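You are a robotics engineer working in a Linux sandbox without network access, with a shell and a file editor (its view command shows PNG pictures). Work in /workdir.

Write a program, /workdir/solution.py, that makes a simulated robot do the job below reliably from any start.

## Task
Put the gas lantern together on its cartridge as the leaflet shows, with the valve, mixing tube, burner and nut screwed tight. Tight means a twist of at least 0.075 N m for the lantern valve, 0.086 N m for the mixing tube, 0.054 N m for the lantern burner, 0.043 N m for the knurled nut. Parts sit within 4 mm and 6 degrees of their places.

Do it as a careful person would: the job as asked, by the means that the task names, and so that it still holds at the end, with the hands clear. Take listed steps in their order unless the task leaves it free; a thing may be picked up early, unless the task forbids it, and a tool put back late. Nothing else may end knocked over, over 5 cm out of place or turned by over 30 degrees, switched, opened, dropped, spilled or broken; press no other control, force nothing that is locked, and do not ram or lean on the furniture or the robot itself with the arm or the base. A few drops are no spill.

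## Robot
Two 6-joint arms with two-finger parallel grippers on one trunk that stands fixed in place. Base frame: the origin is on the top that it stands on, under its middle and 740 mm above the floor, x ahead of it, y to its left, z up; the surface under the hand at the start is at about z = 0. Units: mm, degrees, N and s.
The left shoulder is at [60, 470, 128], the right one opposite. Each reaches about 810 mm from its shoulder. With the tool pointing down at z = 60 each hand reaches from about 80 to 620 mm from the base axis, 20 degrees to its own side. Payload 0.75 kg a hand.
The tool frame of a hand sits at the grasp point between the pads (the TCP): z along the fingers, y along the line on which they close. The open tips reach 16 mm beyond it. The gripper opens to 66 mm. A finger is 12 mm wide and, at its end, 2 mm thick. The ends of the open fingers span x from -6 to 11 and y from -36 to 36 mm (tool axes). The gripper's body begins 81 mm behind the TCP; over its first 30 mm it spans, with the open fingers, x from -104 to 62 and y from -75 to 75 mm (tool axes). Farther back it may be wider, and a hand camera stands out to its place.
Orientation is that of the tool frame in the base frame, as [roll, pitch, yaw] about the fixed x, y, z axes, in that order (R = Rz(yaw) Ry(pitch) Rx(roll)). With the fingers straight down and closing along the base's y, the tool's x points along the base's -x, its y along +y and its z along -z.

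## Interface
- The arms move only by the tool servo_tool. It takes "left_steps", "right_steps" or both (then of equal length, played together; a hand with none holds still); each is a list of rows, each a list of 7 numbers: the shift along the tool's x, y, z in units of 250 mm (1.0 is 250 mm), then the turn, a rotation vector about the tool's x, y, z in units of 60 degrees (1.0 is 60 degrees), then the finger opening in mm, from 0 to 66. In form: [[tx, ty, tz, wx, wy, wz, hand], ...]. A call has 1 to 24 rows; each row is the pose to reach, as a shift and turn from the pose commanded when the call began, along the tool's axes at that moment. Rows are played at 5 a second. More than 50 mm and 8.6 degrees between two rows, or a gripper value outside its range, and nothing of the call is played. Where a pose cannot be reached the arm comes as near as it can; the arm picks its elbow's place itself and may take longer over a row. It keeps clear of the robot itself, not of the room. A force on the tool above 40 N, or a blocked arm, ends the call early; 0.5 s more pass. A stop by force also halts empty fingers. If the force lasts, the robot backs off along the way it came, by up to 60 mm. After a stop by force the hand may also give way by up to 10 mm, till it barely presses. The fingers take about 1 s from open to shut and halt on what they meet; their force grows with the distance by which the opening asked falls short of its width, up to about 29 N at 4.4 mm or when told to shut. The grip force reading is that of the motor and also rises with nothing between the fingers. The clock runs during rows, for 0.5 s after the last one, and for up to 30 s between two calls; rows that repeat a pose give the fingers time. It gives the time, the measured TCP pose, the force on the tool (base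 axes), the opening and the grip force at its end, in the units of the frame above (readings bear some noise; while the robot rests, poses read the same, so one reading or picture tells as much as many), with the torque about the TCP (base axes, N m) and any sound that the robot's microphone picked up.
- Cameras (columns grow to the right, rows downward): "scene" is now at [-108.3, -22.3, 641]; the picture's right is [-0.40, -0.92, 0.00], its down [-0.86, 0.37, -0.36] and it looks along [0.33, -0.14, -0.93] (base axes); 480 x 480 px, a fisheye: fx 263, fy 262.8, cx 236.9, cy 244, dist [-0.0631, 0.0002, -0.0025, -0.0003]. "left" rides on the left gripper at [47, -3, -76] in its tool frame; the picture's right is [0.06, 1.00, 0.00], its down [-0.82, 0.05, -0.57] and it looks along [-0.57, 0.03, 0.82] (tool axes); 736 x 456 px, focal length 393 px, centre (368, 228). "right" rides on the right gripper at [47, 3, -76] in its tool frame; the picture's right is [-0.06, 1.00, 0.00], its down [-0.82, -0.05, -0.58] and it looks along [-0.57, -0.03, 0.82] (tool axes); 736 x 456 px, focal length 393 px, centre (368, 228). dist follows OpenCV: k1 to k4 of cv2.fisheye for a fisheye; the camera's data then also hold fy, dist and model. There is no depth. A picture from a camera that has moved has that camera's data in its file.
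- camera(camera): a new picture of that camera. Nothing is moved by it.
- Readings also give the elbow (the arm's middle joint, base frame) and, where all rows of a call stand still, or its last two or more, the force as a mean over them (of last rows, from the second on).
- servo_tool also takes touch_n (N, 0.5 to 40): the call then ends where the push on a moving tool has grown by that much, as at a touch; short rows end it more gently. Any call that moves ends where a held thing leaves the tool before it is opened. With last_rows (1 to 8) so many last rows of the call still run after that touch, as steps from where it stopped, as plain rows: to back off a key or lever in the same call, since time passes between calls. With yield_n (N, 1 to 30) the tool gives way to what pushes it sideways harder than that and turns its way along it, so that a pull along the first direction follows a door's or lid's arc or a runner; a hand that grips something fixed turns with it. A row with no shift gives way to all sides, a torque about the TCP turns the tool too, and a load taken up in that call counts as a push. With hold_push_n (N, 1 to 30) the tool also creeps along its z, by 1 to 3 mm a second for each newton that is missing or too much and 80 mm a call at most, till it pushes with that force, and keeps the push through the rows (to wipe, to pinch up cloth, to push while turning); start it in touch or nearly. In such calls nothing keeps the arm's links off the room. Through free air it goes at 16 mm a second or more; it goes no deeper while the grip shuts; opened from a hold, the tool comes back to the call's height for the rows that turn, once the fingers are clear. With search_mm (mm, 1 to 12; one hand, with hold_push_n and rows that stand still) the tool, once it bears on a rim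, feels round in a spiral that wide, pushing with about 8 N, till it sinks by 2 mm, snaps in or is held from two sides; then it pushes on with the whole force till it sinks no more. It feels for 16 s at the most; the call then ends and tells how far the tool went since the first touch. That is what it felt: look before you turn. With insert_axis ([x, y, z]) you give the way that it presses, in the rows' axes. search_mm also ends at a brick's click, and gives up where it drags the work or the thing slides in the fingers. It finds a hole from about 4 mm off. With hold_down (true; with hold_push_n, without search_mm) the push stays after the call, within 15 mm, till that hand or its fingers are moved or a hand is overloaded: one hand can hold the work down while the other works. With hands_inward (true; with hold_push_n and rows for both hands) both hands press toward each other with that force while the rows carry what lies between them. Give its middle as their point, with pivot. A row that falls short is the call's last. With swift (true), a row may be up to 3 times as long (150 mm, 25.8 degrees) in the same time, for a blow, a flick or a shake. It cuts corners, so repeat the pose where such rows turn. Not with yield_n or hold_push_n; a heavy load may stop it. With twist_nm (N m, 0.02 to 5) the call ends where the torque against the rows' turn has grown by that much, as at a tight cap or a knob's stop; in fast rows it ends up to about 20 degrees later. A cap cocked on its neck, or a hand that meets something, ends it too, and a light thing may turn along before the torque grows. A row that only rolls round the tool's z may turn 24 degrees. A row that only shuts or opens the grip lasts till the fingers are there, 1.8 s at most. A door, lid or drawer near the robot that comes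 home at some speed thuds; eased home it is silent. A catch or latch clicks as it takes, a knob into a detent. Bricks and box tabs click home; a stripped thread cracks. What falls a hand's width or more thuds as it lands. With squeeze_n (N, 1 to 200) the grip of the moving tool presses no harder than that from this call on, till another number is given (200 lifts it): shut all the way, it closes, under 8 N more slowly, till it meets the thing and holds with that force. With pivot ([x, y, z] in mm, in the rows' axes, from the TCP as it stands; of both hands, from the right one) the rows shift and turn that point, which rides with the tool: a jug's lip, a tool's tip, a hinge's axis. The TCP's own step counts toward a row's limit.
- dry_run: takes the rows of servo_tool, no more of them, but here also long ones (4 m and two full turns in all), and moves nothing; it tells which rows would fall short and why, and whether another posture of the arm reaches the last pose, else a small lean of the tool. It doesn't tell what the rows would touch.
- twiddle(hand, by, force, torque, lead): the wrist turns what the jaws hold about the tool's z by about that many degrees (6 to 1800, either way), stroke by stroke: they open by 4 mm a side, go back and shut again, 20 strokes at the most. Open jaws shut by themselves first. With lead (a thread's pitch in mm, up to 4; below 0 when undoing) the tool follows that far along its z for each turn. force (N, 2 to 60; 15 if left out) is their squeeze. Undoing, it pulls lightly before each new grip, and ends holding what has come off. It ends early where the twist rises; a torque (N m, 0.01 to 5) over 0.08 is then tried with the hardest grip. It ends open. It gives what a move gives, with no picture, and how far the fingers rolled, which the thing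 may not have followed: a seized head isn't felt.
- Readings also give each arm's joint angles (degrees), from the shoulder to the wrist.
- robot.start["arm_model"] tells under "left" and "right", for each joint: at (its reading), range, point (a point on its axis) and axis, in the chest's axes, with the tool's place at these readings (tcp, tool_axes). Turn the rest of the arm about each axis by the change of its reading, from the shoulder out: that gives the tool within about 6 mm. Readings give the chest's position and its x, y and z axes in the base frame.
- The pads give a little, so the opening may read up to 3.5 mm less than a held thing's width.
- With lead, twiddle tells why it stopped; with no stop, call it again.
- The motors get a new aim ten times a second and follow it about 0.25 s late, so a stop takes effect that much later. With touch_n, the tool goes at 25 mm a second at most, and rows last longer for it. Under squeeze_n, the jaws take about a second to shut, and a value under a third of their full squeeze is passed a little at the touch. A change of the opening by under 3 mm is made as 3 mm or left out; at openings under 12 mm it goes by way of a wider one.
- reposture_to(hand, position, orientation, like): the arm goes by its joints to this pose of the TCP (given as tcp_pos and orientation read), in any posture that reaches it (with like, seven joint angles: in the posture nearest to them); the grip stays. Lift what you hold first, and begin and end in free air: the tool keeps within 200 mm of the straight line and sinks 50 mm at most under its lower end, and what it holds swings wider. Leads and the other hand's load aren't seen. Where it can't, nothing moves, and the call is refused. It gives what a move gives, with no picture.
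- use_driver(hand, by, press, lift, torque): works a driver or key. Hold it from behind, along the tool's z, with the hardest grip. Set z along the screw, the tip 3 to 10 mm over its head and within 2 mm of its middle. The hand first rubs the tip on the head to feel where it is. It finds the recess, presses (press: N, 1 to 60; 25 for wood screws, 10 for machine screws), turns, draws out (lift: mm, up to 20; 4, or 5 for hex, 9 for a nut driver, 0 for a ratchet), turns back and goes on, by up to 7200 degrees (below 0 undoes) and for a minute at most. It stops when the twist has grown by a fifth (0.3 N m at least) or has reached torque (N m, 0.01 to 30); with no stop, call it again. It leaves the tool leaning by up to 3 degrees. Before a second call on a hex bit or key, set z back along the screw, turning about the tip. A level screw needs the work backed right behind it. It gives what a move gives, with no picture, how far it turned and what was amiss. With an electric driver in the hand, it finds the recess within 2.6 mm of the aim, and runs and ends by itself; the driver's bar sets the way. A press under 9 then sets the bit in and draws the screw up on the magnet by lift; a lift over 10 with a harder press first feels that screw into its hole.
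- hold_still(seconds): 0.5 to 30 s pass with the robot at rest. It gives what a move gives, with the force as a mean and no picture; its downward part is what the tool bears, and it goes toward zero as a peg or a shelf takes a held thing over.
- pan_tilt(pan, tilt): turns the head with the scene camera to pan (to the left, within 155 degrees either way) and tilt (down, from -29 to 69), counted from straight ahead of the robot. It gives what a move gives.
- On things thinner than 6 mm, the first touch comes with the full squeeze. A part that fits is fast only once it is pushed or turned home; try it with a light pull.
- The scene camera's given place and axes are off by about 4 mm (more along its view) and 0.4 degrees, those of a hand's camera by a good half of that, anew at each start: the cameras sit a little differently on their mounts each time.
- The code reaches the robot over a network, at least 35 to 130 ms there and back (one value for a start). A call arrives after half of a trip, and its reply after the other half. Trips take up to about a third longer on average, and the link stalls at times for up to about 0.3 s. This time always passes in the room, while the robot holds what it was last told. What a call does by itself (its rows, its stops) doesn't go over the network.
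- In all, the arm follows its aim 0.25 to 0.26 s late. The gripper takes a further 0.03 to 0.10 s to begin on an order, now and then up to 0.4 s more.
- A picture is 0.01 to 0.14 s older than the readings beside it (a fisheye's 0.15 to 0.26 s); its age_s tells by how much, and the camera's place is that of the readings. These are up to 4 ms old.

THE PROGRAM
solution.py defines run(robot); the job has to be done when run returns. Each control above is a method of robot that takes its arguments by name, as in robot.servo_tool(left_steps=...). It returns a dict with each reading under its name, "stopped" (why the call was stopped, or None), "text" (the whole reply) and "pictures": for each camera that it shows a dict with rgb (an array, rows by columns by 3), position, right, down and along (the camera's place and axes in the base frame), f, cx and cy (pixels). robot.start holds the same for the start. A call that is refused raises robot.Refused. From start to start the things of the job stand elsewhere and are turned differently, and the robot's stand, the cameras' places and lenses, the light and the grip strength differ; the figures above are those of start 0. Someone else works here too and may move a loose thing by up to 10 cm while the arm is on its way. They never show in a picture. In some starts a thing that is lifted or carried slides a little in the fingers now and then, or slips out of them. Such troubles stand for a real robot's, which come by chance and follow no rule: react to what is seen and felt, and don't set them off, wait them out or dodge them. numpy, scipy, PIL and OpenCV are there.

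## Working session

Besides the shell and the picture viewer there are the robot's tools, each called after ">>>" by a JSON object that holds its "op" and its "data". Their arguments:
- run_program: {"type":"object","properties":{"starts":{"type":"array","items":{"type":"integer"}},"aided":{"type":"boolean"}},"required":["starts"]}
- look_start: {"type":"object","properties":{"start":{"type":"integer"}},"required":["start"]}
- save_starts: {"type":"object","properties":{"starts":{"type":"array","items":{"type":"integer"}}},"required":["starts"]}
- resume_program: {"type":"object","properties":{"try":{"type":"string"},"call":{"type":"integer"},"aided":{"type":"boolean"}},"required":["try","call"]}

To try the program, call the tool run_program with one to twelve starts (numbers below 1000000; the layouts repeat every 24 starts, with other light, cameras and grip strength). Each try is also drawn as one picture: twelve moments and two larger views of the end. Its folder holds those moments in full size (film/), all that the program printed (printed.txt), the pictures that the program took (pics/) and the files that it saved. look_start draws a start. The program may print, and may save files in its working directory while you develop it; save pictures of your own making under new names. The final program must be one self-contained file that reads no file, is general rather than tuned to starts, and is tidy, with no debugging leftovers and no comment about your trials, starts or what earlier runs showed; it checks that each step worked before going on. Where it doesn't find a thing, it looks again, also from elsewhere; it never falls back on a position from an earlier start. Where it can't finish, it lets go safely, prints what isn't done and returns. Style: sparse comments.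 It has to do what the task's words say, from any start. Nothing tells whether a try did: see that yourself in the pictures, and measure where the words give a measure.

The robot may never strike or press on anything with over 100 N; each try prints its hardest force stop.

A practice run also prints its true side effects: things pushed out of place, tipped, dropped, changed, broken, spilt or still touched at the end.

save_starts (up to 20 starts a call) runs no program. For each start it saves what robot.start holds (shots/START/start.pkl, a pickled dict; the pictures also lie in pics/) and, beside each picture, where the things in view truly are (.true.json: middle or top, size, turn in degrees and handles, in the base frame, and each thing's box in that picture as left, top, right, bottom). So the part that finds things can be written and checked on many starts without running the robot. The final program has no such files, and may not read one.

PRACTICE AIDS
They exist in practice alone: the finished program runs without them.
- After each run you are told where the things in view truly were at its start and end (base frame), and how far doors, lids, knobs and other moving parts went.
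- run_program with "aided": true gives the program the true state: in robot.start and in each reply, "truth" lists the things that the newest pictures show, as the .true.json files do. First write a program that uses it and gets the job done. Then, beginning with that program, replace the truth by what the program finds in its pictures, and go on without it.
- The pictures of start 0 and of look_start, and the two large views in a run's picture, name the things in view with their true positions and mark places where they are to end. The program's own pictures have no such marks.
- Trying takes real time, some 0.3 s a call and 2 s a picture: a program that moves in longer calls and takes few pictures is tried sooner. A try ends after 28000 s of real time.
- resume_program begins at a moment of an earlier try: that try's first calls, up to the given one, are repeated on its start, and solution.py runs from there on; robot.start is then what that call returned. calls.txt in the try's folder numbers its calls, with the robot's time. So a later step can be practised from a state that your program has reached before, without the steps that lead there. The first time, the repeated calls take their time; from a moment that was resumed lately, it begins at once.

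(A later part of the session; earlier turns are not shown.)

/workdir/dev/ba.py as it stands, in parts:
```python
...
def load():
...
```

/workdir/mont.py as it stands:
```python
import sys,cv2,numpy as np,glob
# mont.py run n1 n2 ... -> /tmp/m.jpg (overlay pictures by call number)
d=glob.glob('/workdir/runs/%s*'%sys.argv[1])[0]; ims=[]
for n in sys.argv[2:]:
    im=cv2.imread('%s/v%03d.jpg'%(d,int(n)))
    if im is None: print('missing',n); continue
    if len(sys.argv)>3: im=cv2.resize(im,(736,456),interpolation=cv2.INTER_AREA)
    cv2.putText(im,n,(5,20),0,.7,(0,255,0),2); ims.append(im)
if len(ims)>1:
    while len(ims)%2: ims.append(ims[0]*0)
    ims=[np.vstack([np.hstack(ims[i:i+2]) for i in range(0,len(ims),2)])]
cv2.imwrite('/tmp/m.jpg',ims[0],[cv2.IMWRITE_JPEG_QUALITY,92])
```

View /tmp/m.jpg

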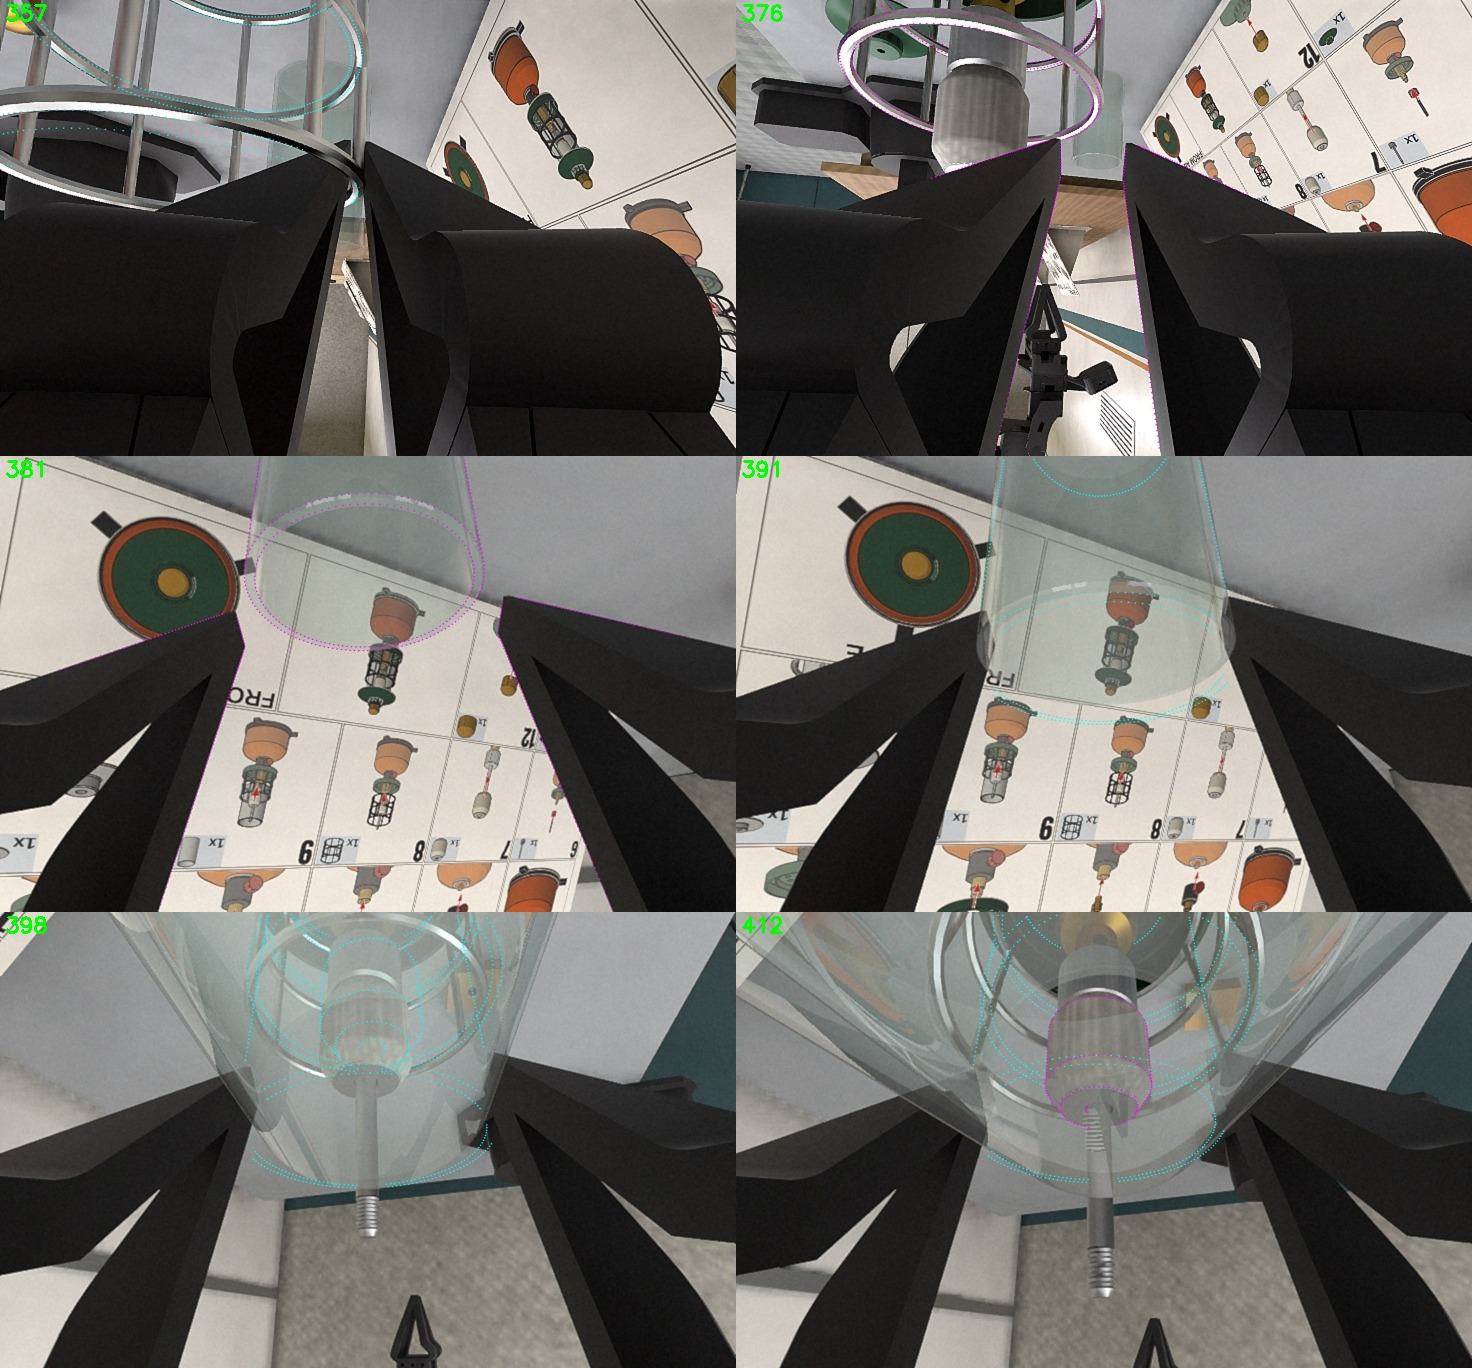

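```bash
cd /workdir && python3 mont.py 017 393 366 359 405; ls runs/017_start21/pics | tail -30 | tr '\n' ' '; python3 - <<'E'
import json,glob
for f in sorted(glob.glob('/workdir/runs/017_start21/pics/*.true.json'))[-16:]:
    d=json.load(open(f)); print(f[-22:],[(t['name'],t['centre'],t['tilt']) for t in d['things'] if t['name'] in('glass globe','wire guard')])
E
```

```text
398_left.json 398_left.png 406_left.json 406_left.png 409_left.json 409_left.png 416_left.json 416_left.png 426_left.json 426_left.png 430_right.json 430_right.png 432_right.json 432_right.png 442_right.json 442_right.png 444_right.json 444_right.png 450_right.json 450_right.png 457_right.json 457_right.png 464_right.json 464_right.png 469_right.json 469_right.png 476_right.json 476_right.png 481_right.json 481_right.png 
```

View /tmp/m.jpg

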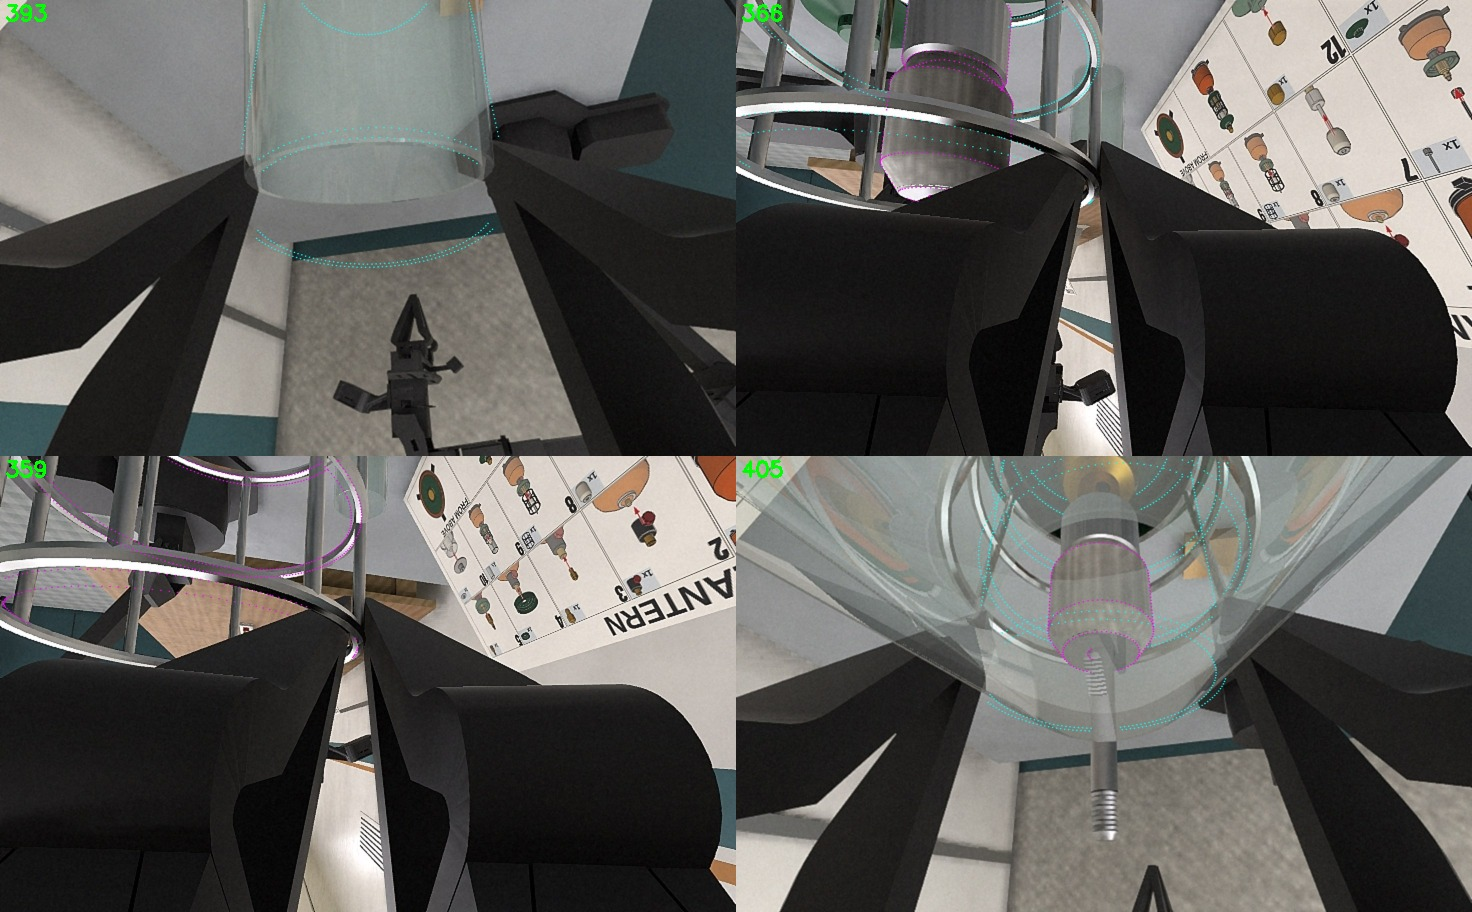

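```bash
cd /workdir && ls && wc -l src/* && cat src/a_geom.py src/b_vision.py
```

```text
__pycache__
build.sh
dev
lg.sh
mont.py
pics
runs
shots
solution.py
src
start0
  227 src/a_geom.py
  250 src/b_vision.py
  214 src/c_arm.py
  317 src/d_cell.py
  192 src/e_job.py
   75 src/z_debug.py
 1275 total
"""Puts the gas lantern together on its cartridge.

The outlines of the parts are fitted to the hand cameras' pictures. One filter follows where the parts
are and how far the arms truly lie from their readings; the arms are steered by that estimate.
Lengths are in mm, angles in radians, poses are 4 x 4 matrices.
"""
import cv2
import numpy as np

DEG = np.pi / 180
UP = np.array([0, 0, 1.])


# ---------------------------------------------------------------- poses

def rot(v):
    return cv2.Rodrigues(np.asarray(v, float))[0]


def rotvec(R):
    v = np.array([R[2, 1] - R[1, 2], R[0, 2] - R[2, 0], R[1, 0] - R[0, 1]]) / 2
    s, c = np.linalg.norm(v), (np.trace(R) - 1) / 2
    return v * np.arctan2(s, c) / max(s, 1e-12) if c > -.99 else cv2.Rodrigues(R)[0].ravel()


def pose(t=(0, 0, 0), R=np.eye(3)):
    T = np.eye(4)
    T[:3, :3], T[:3, 3] = R, t
    return T


def inv(T):
    return pose(-T[:3, :3].T @ T[:3, 3], T[:3, :3].T)


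def apply(T, P):
    return P @ T[:3, :3].T + T[:3, 3]


def moved(T, d):
    """T shifted by d[:3] and turned about its own origin by d[3:]."""
    return pose(T[:3, 3] + d[:3], rot(d[3:]) @ T[:3, :3])


def gap(A, B):
    """The move that takes B to A."""
    return np.r_[A[:3, 3] - B[:3, 3], rotvec(A[:3, :3] @ B[:3, :3].T)]


def raised(T, z):
    return pose(z * UP) @ T


def skew(v):
    return np.array([[0, -v[2], v[1]], [v[2], 0, -v[0]], [-v[1], v[0], 0]])


def unit(v):
    return v / np.maximum(np.linalg.norm(v, axis=-1, keepdims=True), 1e-9)


def bearing(v):
    return np.arctan2(v[1], v[0])


def toward(angle):
    return np.array([np.cos(angle), np.sin(angle), 0])


def wrap(angle, period=2 * np.pi):
    return (angle + period / 2) % period - period / 2


def squared(columns):
    u, _, vt = np.linalg.svd(np.array(columns, float).T)
    return u @ vt


def spread(xy=0., z=0., tilt=0., yaw=0.):
    """Standard deviations of a pose, from mm and degrees."""
    return np.array([xy, xy, z, tilt * DEG, tilt * DEG, yaw * DEG])


# ---------------------------------------------------------------- shapes

class Lathe:
    """A body of revolution, from closed anticlockwise (r, z) outlines; marks are further circles."""

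    def __init__(self, *outlines, marks=(), crease=25, clear=False):
        corners, sides = [], []
        for line in outlines:
            line = np.array(line, float)
            run = np.roll(line, -1, 0) - line
            normal = unit(np.c_[run[:, 1], -run[:, 0]])
            for i, (r, z) in enumerate(line):
                if r > 0:
                    sharp = normal[i] @ normal[i - 1] < np.cos(crease * DEG)
                    corners.append([r, z, *normal[i - 1], *normal[i], sharp])
                if r > 0 or run[i, 0] > 0:
                    sides.append([r, z, *run[i], *normal[i]])
        corners += [[r, z, nr, nz, nr, nz, 1] for r, z, nr, nz in marks]
        self.corners, self.sides, self.clear = np.array(corners), np.array(sides), clear
        self.radius, self.height = self.corners[:, :2].max(0)

    def hides(self, P, eye):
        hit = np.zeros(len(P), bool)
        if self.clear:
            return hit
        D = eye - P
        r, z, dr, dz = self.sides.T[:4]
        dz = np.where(np.abs(dz) < 1e-3, 1e-3, dz)
        a0, a1 = r + dr / dz * (P[:, 2:] - z), dr / dz * D[:, 2:]
        A = (D[:, :2] ** 2).sum(1)[:, None] - a1 ** 2
        B = (P[:, :2] * D[:, :2]).sum(1)[:, None] - a0 * a1
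        disc = B * B - A * ((P[:, :2] ** 2).sum(1)[:, None] - a0 ** 2)
        for sign in (1, -1):
            t = (-B + sign * np.sqrt(np.maximum(disc, 0))) / np.where(np.abs(A) < 1e-9, 1e-9, A)
            along = (P[:, 2:] + t * D[:, 2:] - z) / dz
            hit |= ((disc > 0) & (t > 0) & (t < 1) & (along >= 0) & (along <= 1)).any(1)
        return hit

    def edges(self, eye, step):
        """Points and tangents of the creases and silhouettes that are seen from eye."""
        rows = []
        for i, (r, z, ar, az, br, bz, sharp) in enumerate(self.corners):
            n = max(10, int(2 * np.pi * r / step))
            a = (np.arange(n) + .37 * i) * 2 * np.pi / n
            out = eye[0] * np.cos(a) + eye[1] * np.sin(a) - r
            front, back = out * ar + (eye[2] - z) * az > 0, out * br + (eye[2] - z) * bz > 0
            a = a[front | back if sharp else front != back]
            rows.append(np.column_stack([a, np.tile([r, z, 0, 1, 0, ar + br, az + bz], (len(a), 1))]))
        for r, z, dr, dz, nr, nz in self.sides[self.sides[:, 4] > 1e-3]:
            cos = (r - nz * (eye[2] - z) / nr) / max(np.hypot(*eye[:2]), 1e-6)
            n = int(np.hypot(dr, dz) / step + .5)
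            if abs(cos) < 1 and n:
                rows += [[[bearing(eye) + sign * np.arccos(cos), r + k * dr, z + k * dz, dr, 0, dz, nr, nz]]
                         for sign in (1, -1) for k in (np.arange(n) + .5) / n]
        a, r, z, tr, ta, tz, nr, nz = np.vstack(rows).T
        c, s = np.cos(a), np.sin(a)
        P = np.c_[r * c, r * s, z]
        seen = ~self.hides(P + .15 * unit(np.c_[nr * c, nr * s, nz]), eye)
        return P[seen], unit(np.c_[tr * c - ta * s, tr * s + ta * c, tz])[seen]


def along_segments(A, B, step):
    n = (np.linalg.norm(B - A, axis=1) / step).astype(int)
    i = np.repeat(np.arange(len(A)), n)
    share = (np.arange(len(i)) - np.repeat(np.cumsum(n) - n, n) + 1) / (n[i] + 1)
    return A[i] + share[:, None] * (B - A)[i], unit(B - A)[i], i


class Prisms:
    """Convex solids, each given as (number of corners, angle of the first, (r, z) sections)."""

    def __init__(self, *solids):
        lines, self.solids = [], []
        for n, first, sections in solids:
            a = first * DEG + np.arange(n) * 2 * np.pi / n
            rings = [np.c_[r * np.cos(a), r * np.sin(a), np.full(n, z)] for r, z in sections]
            walls = [unit(np.cross(np.roll(lo, -1, 0) - lo, hi - lo)) for lo, hi in zip(rings, rings[1:])]
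            faces = [np.tile(-UP, (n, 1))] + walls + [np.tile(UP, (n, 1))]
            for k, ring in enumerate(rings):
                lines += zip(ring, np.roll(ring, -1, 0), faces[k], faces[k + 1])
            for k, wall in enumerate(walls):
                lines += zip(rings[k], rings[k + 1], np.roll(wall, 1, 0), wall)
            N = np.vstack(walls + [UP, -UP])
            self.solids.append((N, (N * np.vstack(rings[:-1] + [rings[-1][0], rings[0][0]])).sum(1)))
        self.lines = np.array(lines)
        self.radius, self.height = np.hypot(*self.lines[:, 0, :2].T).max(), self.lines[:, 0, 2].max()

    def hides(self, P, eye):
        hit = np.zeros(len(P), bool)
        for N, level in self.solids:
            rate = (eye - P) @ N.T
            t = (level - P @ N.T) / np.where(np.abs(rate) < 1e-9, 1e-9, rate)
            hit |= np.maximum(np.where(rate < 0, t, 0).max(1), 0) < np.minimum(np.where(rate >= 0, t, 1).min(1), 1)
        return hit

    def edges(self, eye, step):
        lines = self.lines[((eye - self.lines[:, :1]) * self.lines[:, 2:]).sum(2).max(1) > 0]
        P, T, i = along_segments(lines[:, 0], lines[:, 1], step)
        seen = ~self.hides(P + .15 * (lines[i, 2] + lines[i, 3]), eye)
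        return P[seen], T[seen]


class Fingers:
    """The fingers' sharp edges and their outlines in the tool frame, at one opening."""
    LINES = np.array([[(7.5, .09, 16), (-1.66, .01, 16)], [(-1.66, .01, 16), (-23.5, 6.04, -45)],
                      [(8.4, 2.51, 15), (15.73, 17.8, -20.97)]])
    OUTLINE = np.array([(7.5, 0, 16.5), (-3, 0, 16.5), (-27, 6.5, -48), (-27, 60, -48), (30, 60, -48),
                        (29, 18, -45), (19.5, 20, -36), (7.5, 1.5, 16.5)])
    radius, height = 30, 0

    def __init__(self, width):
        self.lines = np.vstack([(self.LINES + [0, width / 2, 0]) * [1, s, 1] for s in (1, -1)])
        self.outlines = [(self.OUTLINE + [0, width / 2, 0]) * [1, s, 1] for s in (1, -1)]

    def edges(self, eye, step):
        return along_segments(self.lines[:, 0], self.lines[:, 1], step)[:2]


def wire(r, z):
    return [(r + 1.3 * np.cos(a), z + 1.3 * np.sin(a)) for a in np.arange(8) * np.pi / 4]


SHAPES = {
    'cartridge': Lathe([(0, 0), (56.8, 0), (56.8, 2.1), (57.1, 2.1), (57.1, 11.7), (54.2, 11.7), (54.2, 55.8),
                        (49.3, 67), (36.2, 76.5), (17, 81.3), (17, 85.7), (4.8, 85.7), (4.8, 91.6), (3.9, 94.7),
                        (0, 94.7)], marks=[(11.85, 85.7, 0, 1)], crease=40),
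    'valve': Lathe([(0, 0), (15.2, 0), (16, 1), (16, 28.6), (15.1, 30), (7.8, 30), (7.8, 42.7), (7.5, 43.7),
                    (4.1, 43.7), (4.1, 20), (0, 20)], crease=30),
    'holder': Prisms((4, 45, [(31.2, 0), (31.2, 11.7)]), (6, 0, [(6.5, 11.7), (6.5, 22.4), (4.2, 24.9)])),
    'jet': Prisms((6, 0, [(6.5, 8), (6.5, 18.5), (4.2, 21)])),
    'seat': Lathe([(8.45, 0), (41.9, 0), (41.9, 14.45), (39.9, 14.45), (39.9, 2.1), (33, 2.1), (33, 8.5),
                   (31.4, 8.5), (31.4, 2.1), (8.45, 2.1)]),
    'tube': Lathe([(0, 0), (13.75, 0), (13.75, 23.2), (12.05, 27.7), (6.95, 29.9), (6.95, 45.9), (4.7, 45.9),
                   (4.7, 52.9), (3.9, 54.7), (0, 54.7)], crease=28),
    'burner': Lathe([(0, 0), (11.9, 0), (11.9, 16.8), (11, 18.5), (3, 18.5), (3, 92.6), (1.95, 94), (0, 94)],
                    marks=[(3, 84.4, 1, 0)], crease=35),
    'mantle': Lathe([(3.5, 0), (8.4, 0), (14, 5), (14, 23.8), (9.9, 30), (3.5, 30)], crease=30),
    'guard': Lathe(wire(36.3, 1.8), wire(36.3, 36.5), wire(36.3, 70.5), crease=100),
    'globe': Lathe([(27.5, 0), (29.9, 0), (29.9, 99.8), (27.5, 99.8)], clear=True),
    'shield': Lathe([(3.35, 0), (32.5, 0), (32.5, 2), (11.1, 3.5), (11.1, 12.8), (9.9, 13.5), (3.35, 13.5)]),
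    'hood': Lathe([(3.45, 0), (47.1, 0), (47.1, 1.4), (18, 12.7), (18, 22.7), (16, 24.8), (3.45, 24.8)]),
    'nut': Lathe([(0, 0), (12.9, 0), (12.9, 13.1), (10.3, 17), (5.5, 19.6), (0, 20)],
                 marks=[(12.9, 13.1, 1, .5)], crease=60),
}


# ---------------------------------------------------------------- pictures

class View:
    """One picture; points are given in its camera's frame."""

    def __init__(self, picture):
        self.rgb = np.ascontiguousarray(picture['rgb'])
        self.f, self.centre = float(picture['f']), np.array([picture['cx'], picture['cy']], np.float32) - .5
        self.dist = picture.get('dist')
        self.given = pose(picture['position'], squared([picture['right'], picture['down'], picture['along']]))
        self.size = np.array(self.rgb.shape[1::-1])
        self.smooth = cv2.GaussianBlur(self.rgb.astype(np.float32), (0, 0), .7)
        self.blind = np.ones(self.rgb.shape[:2], np.uint8)
        self.blind[3:-3, 3:-3] = 0
        self.maps = None

    def project(self, X):
        u = X[..., :2] / np.maximum(X[..., 2:], 1)
        if self.dist is not None:
            r = np.maximum(np.linalg.norm(u, axis=-1, keepdims=True), 1e-6)
            a = np.arctan(r)
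            u = u / r * a * (1 + a * a * (float(self.dist[0]) + a * a * float(self.dist[1] + self.dist[2])))
        return u * self.f + self.centre

    def pixel(self, u):
        u = np.clip(u + .5, 0, self.size - 1).astype(np.int32)
        return u[..., 1], u[..., 0]

    def tint(self, X):
        r, g, b = np.log(self.smooth[self.pixel(self.project(X))] + 8).T
        return np.c_[(r + g + b) / 3, r - b, g - (r + b) / 2]

    def cover(self, outlines):
        mask = np.zeros_like(self.blind)
        for X in outlines:
            cv2.fillPoly(mask, [self.project(X).round().astype(np.int32)], 1)
        self.blind |= cv2.dilate(mask, np.ones((11, 11), np.uint8))

    def outline(self, shape, T, pixels, others=()):
        """A shape's edge samples: points, picture points and normals, and which of them are in sight."""
        P, tangent = shape.edges(inv(T)[:3, 3], pixels * np.linalg.norm(apply(T, shape.height / 2 * UP)) / self.f)
        X = apply(T, P)
        u = self.project(X)
        run = unit(self.project(apply(T, P + .1 * tangent)) - u)
        free = X[:, 2] > 20
        for other, S in others:
            free[free] = ~other.hides(apply(inv(S), X[free]), inv(S)[:3, 3])
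        return X[free], u[free], (run[:, ::-1] * [1, -1])[free], self.blind[self.pixel(u[free])] == 0

    def edge_maps(self):
        """Edge strength, for each of eight directions."""
        if self.maps is None:
            coarse = self.dist is None
            image = cv2.GaussianBlur(np.sqrt(self.rgb.astype(np.float32) + 8) * 20, (0, 0), 1.1 if coarse else .6)
            gx, gy = cv2.Sobel(image, -1, 1, 0) / 8, cv2.Sobel(image, -1, 0, 1) / 8
            e = np.array([np.linalg.norm(gx * float(np.cos(a)) + gy * float(np.sin(a)), axis=2)
                          for a in np.arange(8) * np.pi / 8])
            e = np.maximum(e - .8 * np.roll(e, 4, 0), 0)
            self.maps = np.array([cv2.GaussianBlur(m, (0, 0), 1.2 if coarse else .5) for m in e / (e + 3)])
            self.maps -= .8 * cv2.GaussianBlur(self.maps.mean(0), (0, 0), 5)
            self.maps[:, self.blind > 0] = .03
        return self.maps

    def match(self, u, normal, reach):
        """Offset and strength of the best edge along each normal."""
        d = np.arange(-reach - .5, reach + .75, .5)
        line = u[:, None] + d[:, None] * normal[:, None]
        aside = (normal[:, ::-1] * [-1, 1])[:, None]
        rgb = sum(cv2.remap(self.smooth, (line + k * aside).astype(np.float32), None, cv2.INTER_LINEAR,
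                            borderMode=cv2.BORDER_REPLICATE) for k in (-1.5, 0, 1.5)) / 3
        g = np.linalg.norm(rgb[:, 2:] - rgb[:, :-2], axis=2) * np.sqrt(40 / (rgb.mean((1, 2)) + 15))[:, None]
        a, b, c, d = g[:, :-2], g[:, 1:-1], g[:, 2:], d[2:-2]
        peak = np.where((b >= a) & (b > c), b, 0)
        j = np.argmax(peak / (peak + 6) * np.exp(-.5 * (d / (.6 * reach)) ** 2), 1)
        a, b, c, peak = (m[np.arange(len(u)), j] for m in (a, b, c, peak))
        return d[j] + .5 * np.clip(.5 * (a - c) / np.minimum(a - 2 * b + c, -1e-6), -.5, .5), peak

    def slopes(self, X, normal, T):
        """How the edge points move along their normals with the pose."""
        g = np.c_[normal, -(normal * X[:, :2]).sum(1) / X[:, 2]] * self.f / X[:, 2:]
        return np.c_[g, np.cross(X - T[:3, 3], g)]


def samples(n):
    """Evenly scattered points in the six-dimensional cube from -1 to 1."""
    return 2 * ((.5 + np.arange(n)[:, None] * 1.1127756842787055 ** -np.arange(1, 7)) % 1) - 1


def scan(view, shape, T, cov, others=(), keep=3):
    """Tries the poses that cov allows around T; gives the best few as (score, pose)."""
    X, _, normal, _ = view.outline(shape, T, 4 if view.dist is None else 2, others)
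    if len(X) < 12:
        return []
    pick = np.linspace(0, len(X) - 1, min(len(X), 130)).astype(int)
    X, normal = X[pick], normal[pick]
    root = np.linalg.cholesky(cov + 1e-12 * np.eye(6))
    _, pixels, axes = np.linalg.svd(view.slopes(X, normal, T) @ root / np.sqrt(len(X)), full_matrices=False)
    cells = np.maximum(pixels * (2.2 if view.dist is None else 4), 1)
    z = 2.4 * samples(int(min(np.prod(cells), 30000))) * (cells > 1)
    moves = (z @ axes @ root.T).astype(np.float32)
    direction = np.round(np.arctan2(normal[:, 1], normal[:, 0]) * 8 / np.pi).astype(int) % 8
    levers = np.array([np.c_[np.eye(3), -skew(x - T[:3, 3])] for x in X], np.float32).reshape(-1, 6).T
    shifts, score = [], []
    for chunk in np.array_split(moves, len(moves) // 3000 + 1):
        u = view.project(X.astype(np.float32) + (chunk @ levers).reshape(len(chunk), -1, 3))
        score.append(view.edge_maps()[(direction, *view.pixel(u))].mean(1))
        shifts.append(u[:, ::16])
    score, shifts, best = np.concatenate(score), np.concatenate(shifts), []
    while len(best) < keep and score.max() > -1:
        i = np.argmax(score)
        best.append((score[i], moved(T, moves[i].astype(float))))
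        score[np.abs(shifts - shifts[i]).max((1, 2)) < 6] = -1
    return best


class Fit:
    """A shape's pose fitted to a picture's edges from start, under the prior (mean, cov)."""

    def __init__(self, view, shape, start, mean, cov, others=()):
        self.T, self.score, self.count, self.share = start, 0., 0, 0.
        prior = np.linalg.inv(cov + 1e-12 * np.eye(6))
        for reach in (6, 4, 3, 2.5, 2.5):
            X, u, normal, seen = view.outline(shape, self.T, 3.5, others)
            if seen.sum() < 15:
                return
            off, strength = view.match(u[seen], normal[seen], reach)
            J, d = view.slopes(X[seen], normal[seen], self.T), np.zeros(6)
            for _ in range(3):
                w = (strength > 1.5) * strength / (strength + 6) / (1 + ((J @ d - off) * 5 / reach) ** 2)
                self.info = J.T @ (J * w[:, None])
                d = np.linalg.solve(self.info + prior, J.T @ (w * off) - prior @ gap(self.T, mean))
            self.T, miss = moved(self.T, d), J @ d - off
        self.slope = J.T @ (w * miss)
        self.count, self.share = seen.sum(), seen.mean()
        self.score = np.mean(strength / (strength + 3) * np.exp(-.5 * (miss / .7) ** 2))
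        self.merit = self.score * self.share ** .3 - .004 * gap(self.T, mean) @ prior @ gap(self.T, mean)


# Brightness, red against blue and green of each part, relative to the table.
TINTS = {
    'cartridge': (-.1, 1, .02), 'valve': (-.64, .44, .1), 'holder': (-.21, .67, .07), 'seat': (-.8, -.13, .3),
    'tube': (-.47, 1.09, .3), 'burner': (-.08, .03, 0), 'mantle': (.12, .07, 0), 'guard': (-.03, .01, 0),
    'globe': (-.12, -.01, .03), 'shield': (0, .04, 0), 'hood': (-.71, -.13, .3), 'nut': (-.29, 1.06, .3),
}
CIRCLE = np.array([toward(a) for a in np.arange(12) * np.pi / 6])


def off_colour(view, name, T, table):
    """How badly the colours in and around a part at T suit that part standing on the table."""
    shape, wanted = SHAPES[name], np.array(TINTS[name])
    around = np.median(view.tint(apply(T, CIRCLE * (shape.radius + 14))), 0)
    inside = view.tint(apply(T, CIRCLE * shape.radius / 2 + UP * min(shape.height / 2, 15))).mean(0)
    z = np.r_[(inside - around - wanted) / (np.array([.1, .025, .012]) + .18 * np.abs(wanted) + .03 * abs(wanted[1])),
              (around - table) / [.2, .12 if name == 'cartridge' else .03, .02]]
    return np.log1p(z @ z / 6)


def find_leaflet(view, table):
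    """The pose of the middle of the leaflet's foot, y pointing to its back; None if it isn't seen."""
    grey = np.log(view.smooth.mean(2) + 8) - table[0]
    pale = cv2.morphologyEx((grey > .17).astype(np.uint8), cv2.MORPH_CLOSE, np.ones((5, 5), np.uint8))
    bare = np.abs(grey + .15) < .3
    x, v, dx, dv = np.array([(x, 0, 0, 1) for x in np.linspace(-195, 195, 11)]
                            + [(s * 210, v, -s, 0) for s in (1, -1) for v in range(15, 200, 30)]).T
    best = np.eye(4)
    for step, span, turns, margin in ((14, 650, np.arange(0, 360, 4), 14), (3, 24, np.arange(-5, 6), 6)):
        rims = [np.c_[x + k * dx, (v + k * dv) * .45, np.maximum(v + k * dv, 0) * .89] for k in (margin, -margin)]
        spots = best[:3, 3] + np.mgrid[-span:span:step, -span:span:step, :1].reshape(3, -1).T
        top = 0
        for R in [rot(turn * DEG * UP) @ best[:3, :3] for turn in turns]:
            facing = spots[unit(spots) @ R[:, 1] > .4]
            inner, outer = (view.pixel(view.project(apply(inv(view.given), facing[:, None] + rim @ R.T)))
                            for rim in rims)
            score = (pale[inner] * bare[outer]).mean(1)
            if score.max(initial=0) > top:
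                top, best = score.max(), pose(facing[np.argmax(score)], R)
    return best if top > .55 else None


# ---------------------------------------------------------------- estimate

class Filter:
    """Kalman filter over the errors of all frames."""

    def __init__(self, frames=26):
        self.x, self.P, self.used = np.zeros(6 * frames), np.zeros((6 * frames, 6 * frames)), 0

    def claim(self):
        self.used += 6
        return slice(self.used - 6, self.used)

    def forget(self, slot, sigma):
        self.x[slot] = self.P[slot] = self.P[:, slot] = 0
        self.loosen(slot, sigma)

    def loosen(self, slot, sigma):
        self.P[slot, slot] += np.diag(np.square(sigma))

    def relative(self, eye, frame):
        """The frame's pose as seen from eye, and its slopes with the state."""
        (A, JA), (B, JB) = eye.locate(), frame.locate()
        J, R = JB - JA, A[:3, :3].T
        return inv(A) @ B, np.vstack([R @ (J[:3] - skew(B[:3, 3]) @ J[3:]), R @ J[3:]])

    def absorb(self, eye, frame, fit, noise, gate=np.inf):
        """Takes a fit in, unless it disagrees with the estimate by more than gate."""
        damp = np.linalg.inv(np.eye(6) + fit.info @ noise)
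        info, slope, before = damp @ fit.info, damp @ fit.slope, self.x.copy()
        for _ in range(3):
            T, H = self.relative(eye, frame)
            cov = H @ self.P @ H.T
            gain = np.linalg.inv(np.eye(6) + info @ cov)
            pull = gain @ (info @ (gap(T, fit.T) - H @ (self.x - before)) + slope)
            self.x = before - self.P @ H.T @ pull
        self.surprise = pull @ (cov + noise) @ pull
        if self.surprise > gate:
            self.x = before
            return False
        self.P -= self.P @ H.T @ gain @ info @ H @ self.P
        self.P = (self.P + self.P.T) / 2
        return True


class Frame:
    """An uncertain pose in a parent frame."""

    def __init__(self, est, parent=None, T=np.eye(4), sigma=np.zeros(6)):
        self.est, self.slot = est, est.claim()
        self.put(parent, T, sigma)

    def put(self, parent, T, sigma):
        self.parent, self.rest = parent, T
        self.est.forget(self.slot, sigma)

    @property
    def local(self):
        return moved(self.rest, self.est.x[self.slot])

    @property
    def T(self):
        return self.locate()[0]

    def locate(self):
        """The pose in the base frame, and the twist that each state gives it."""
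        T, J = self.parent.locate() if self.parent else (np.eye(4), np.zeros((6, len(self.est.x))))
        R, T = T[:3, :3], T @ self.local
        J[:, self.slot] = np.block([[R, skew(T[:3, 3]) @ R], [np.zeros((3, 3)), R]])
        return T, J
```

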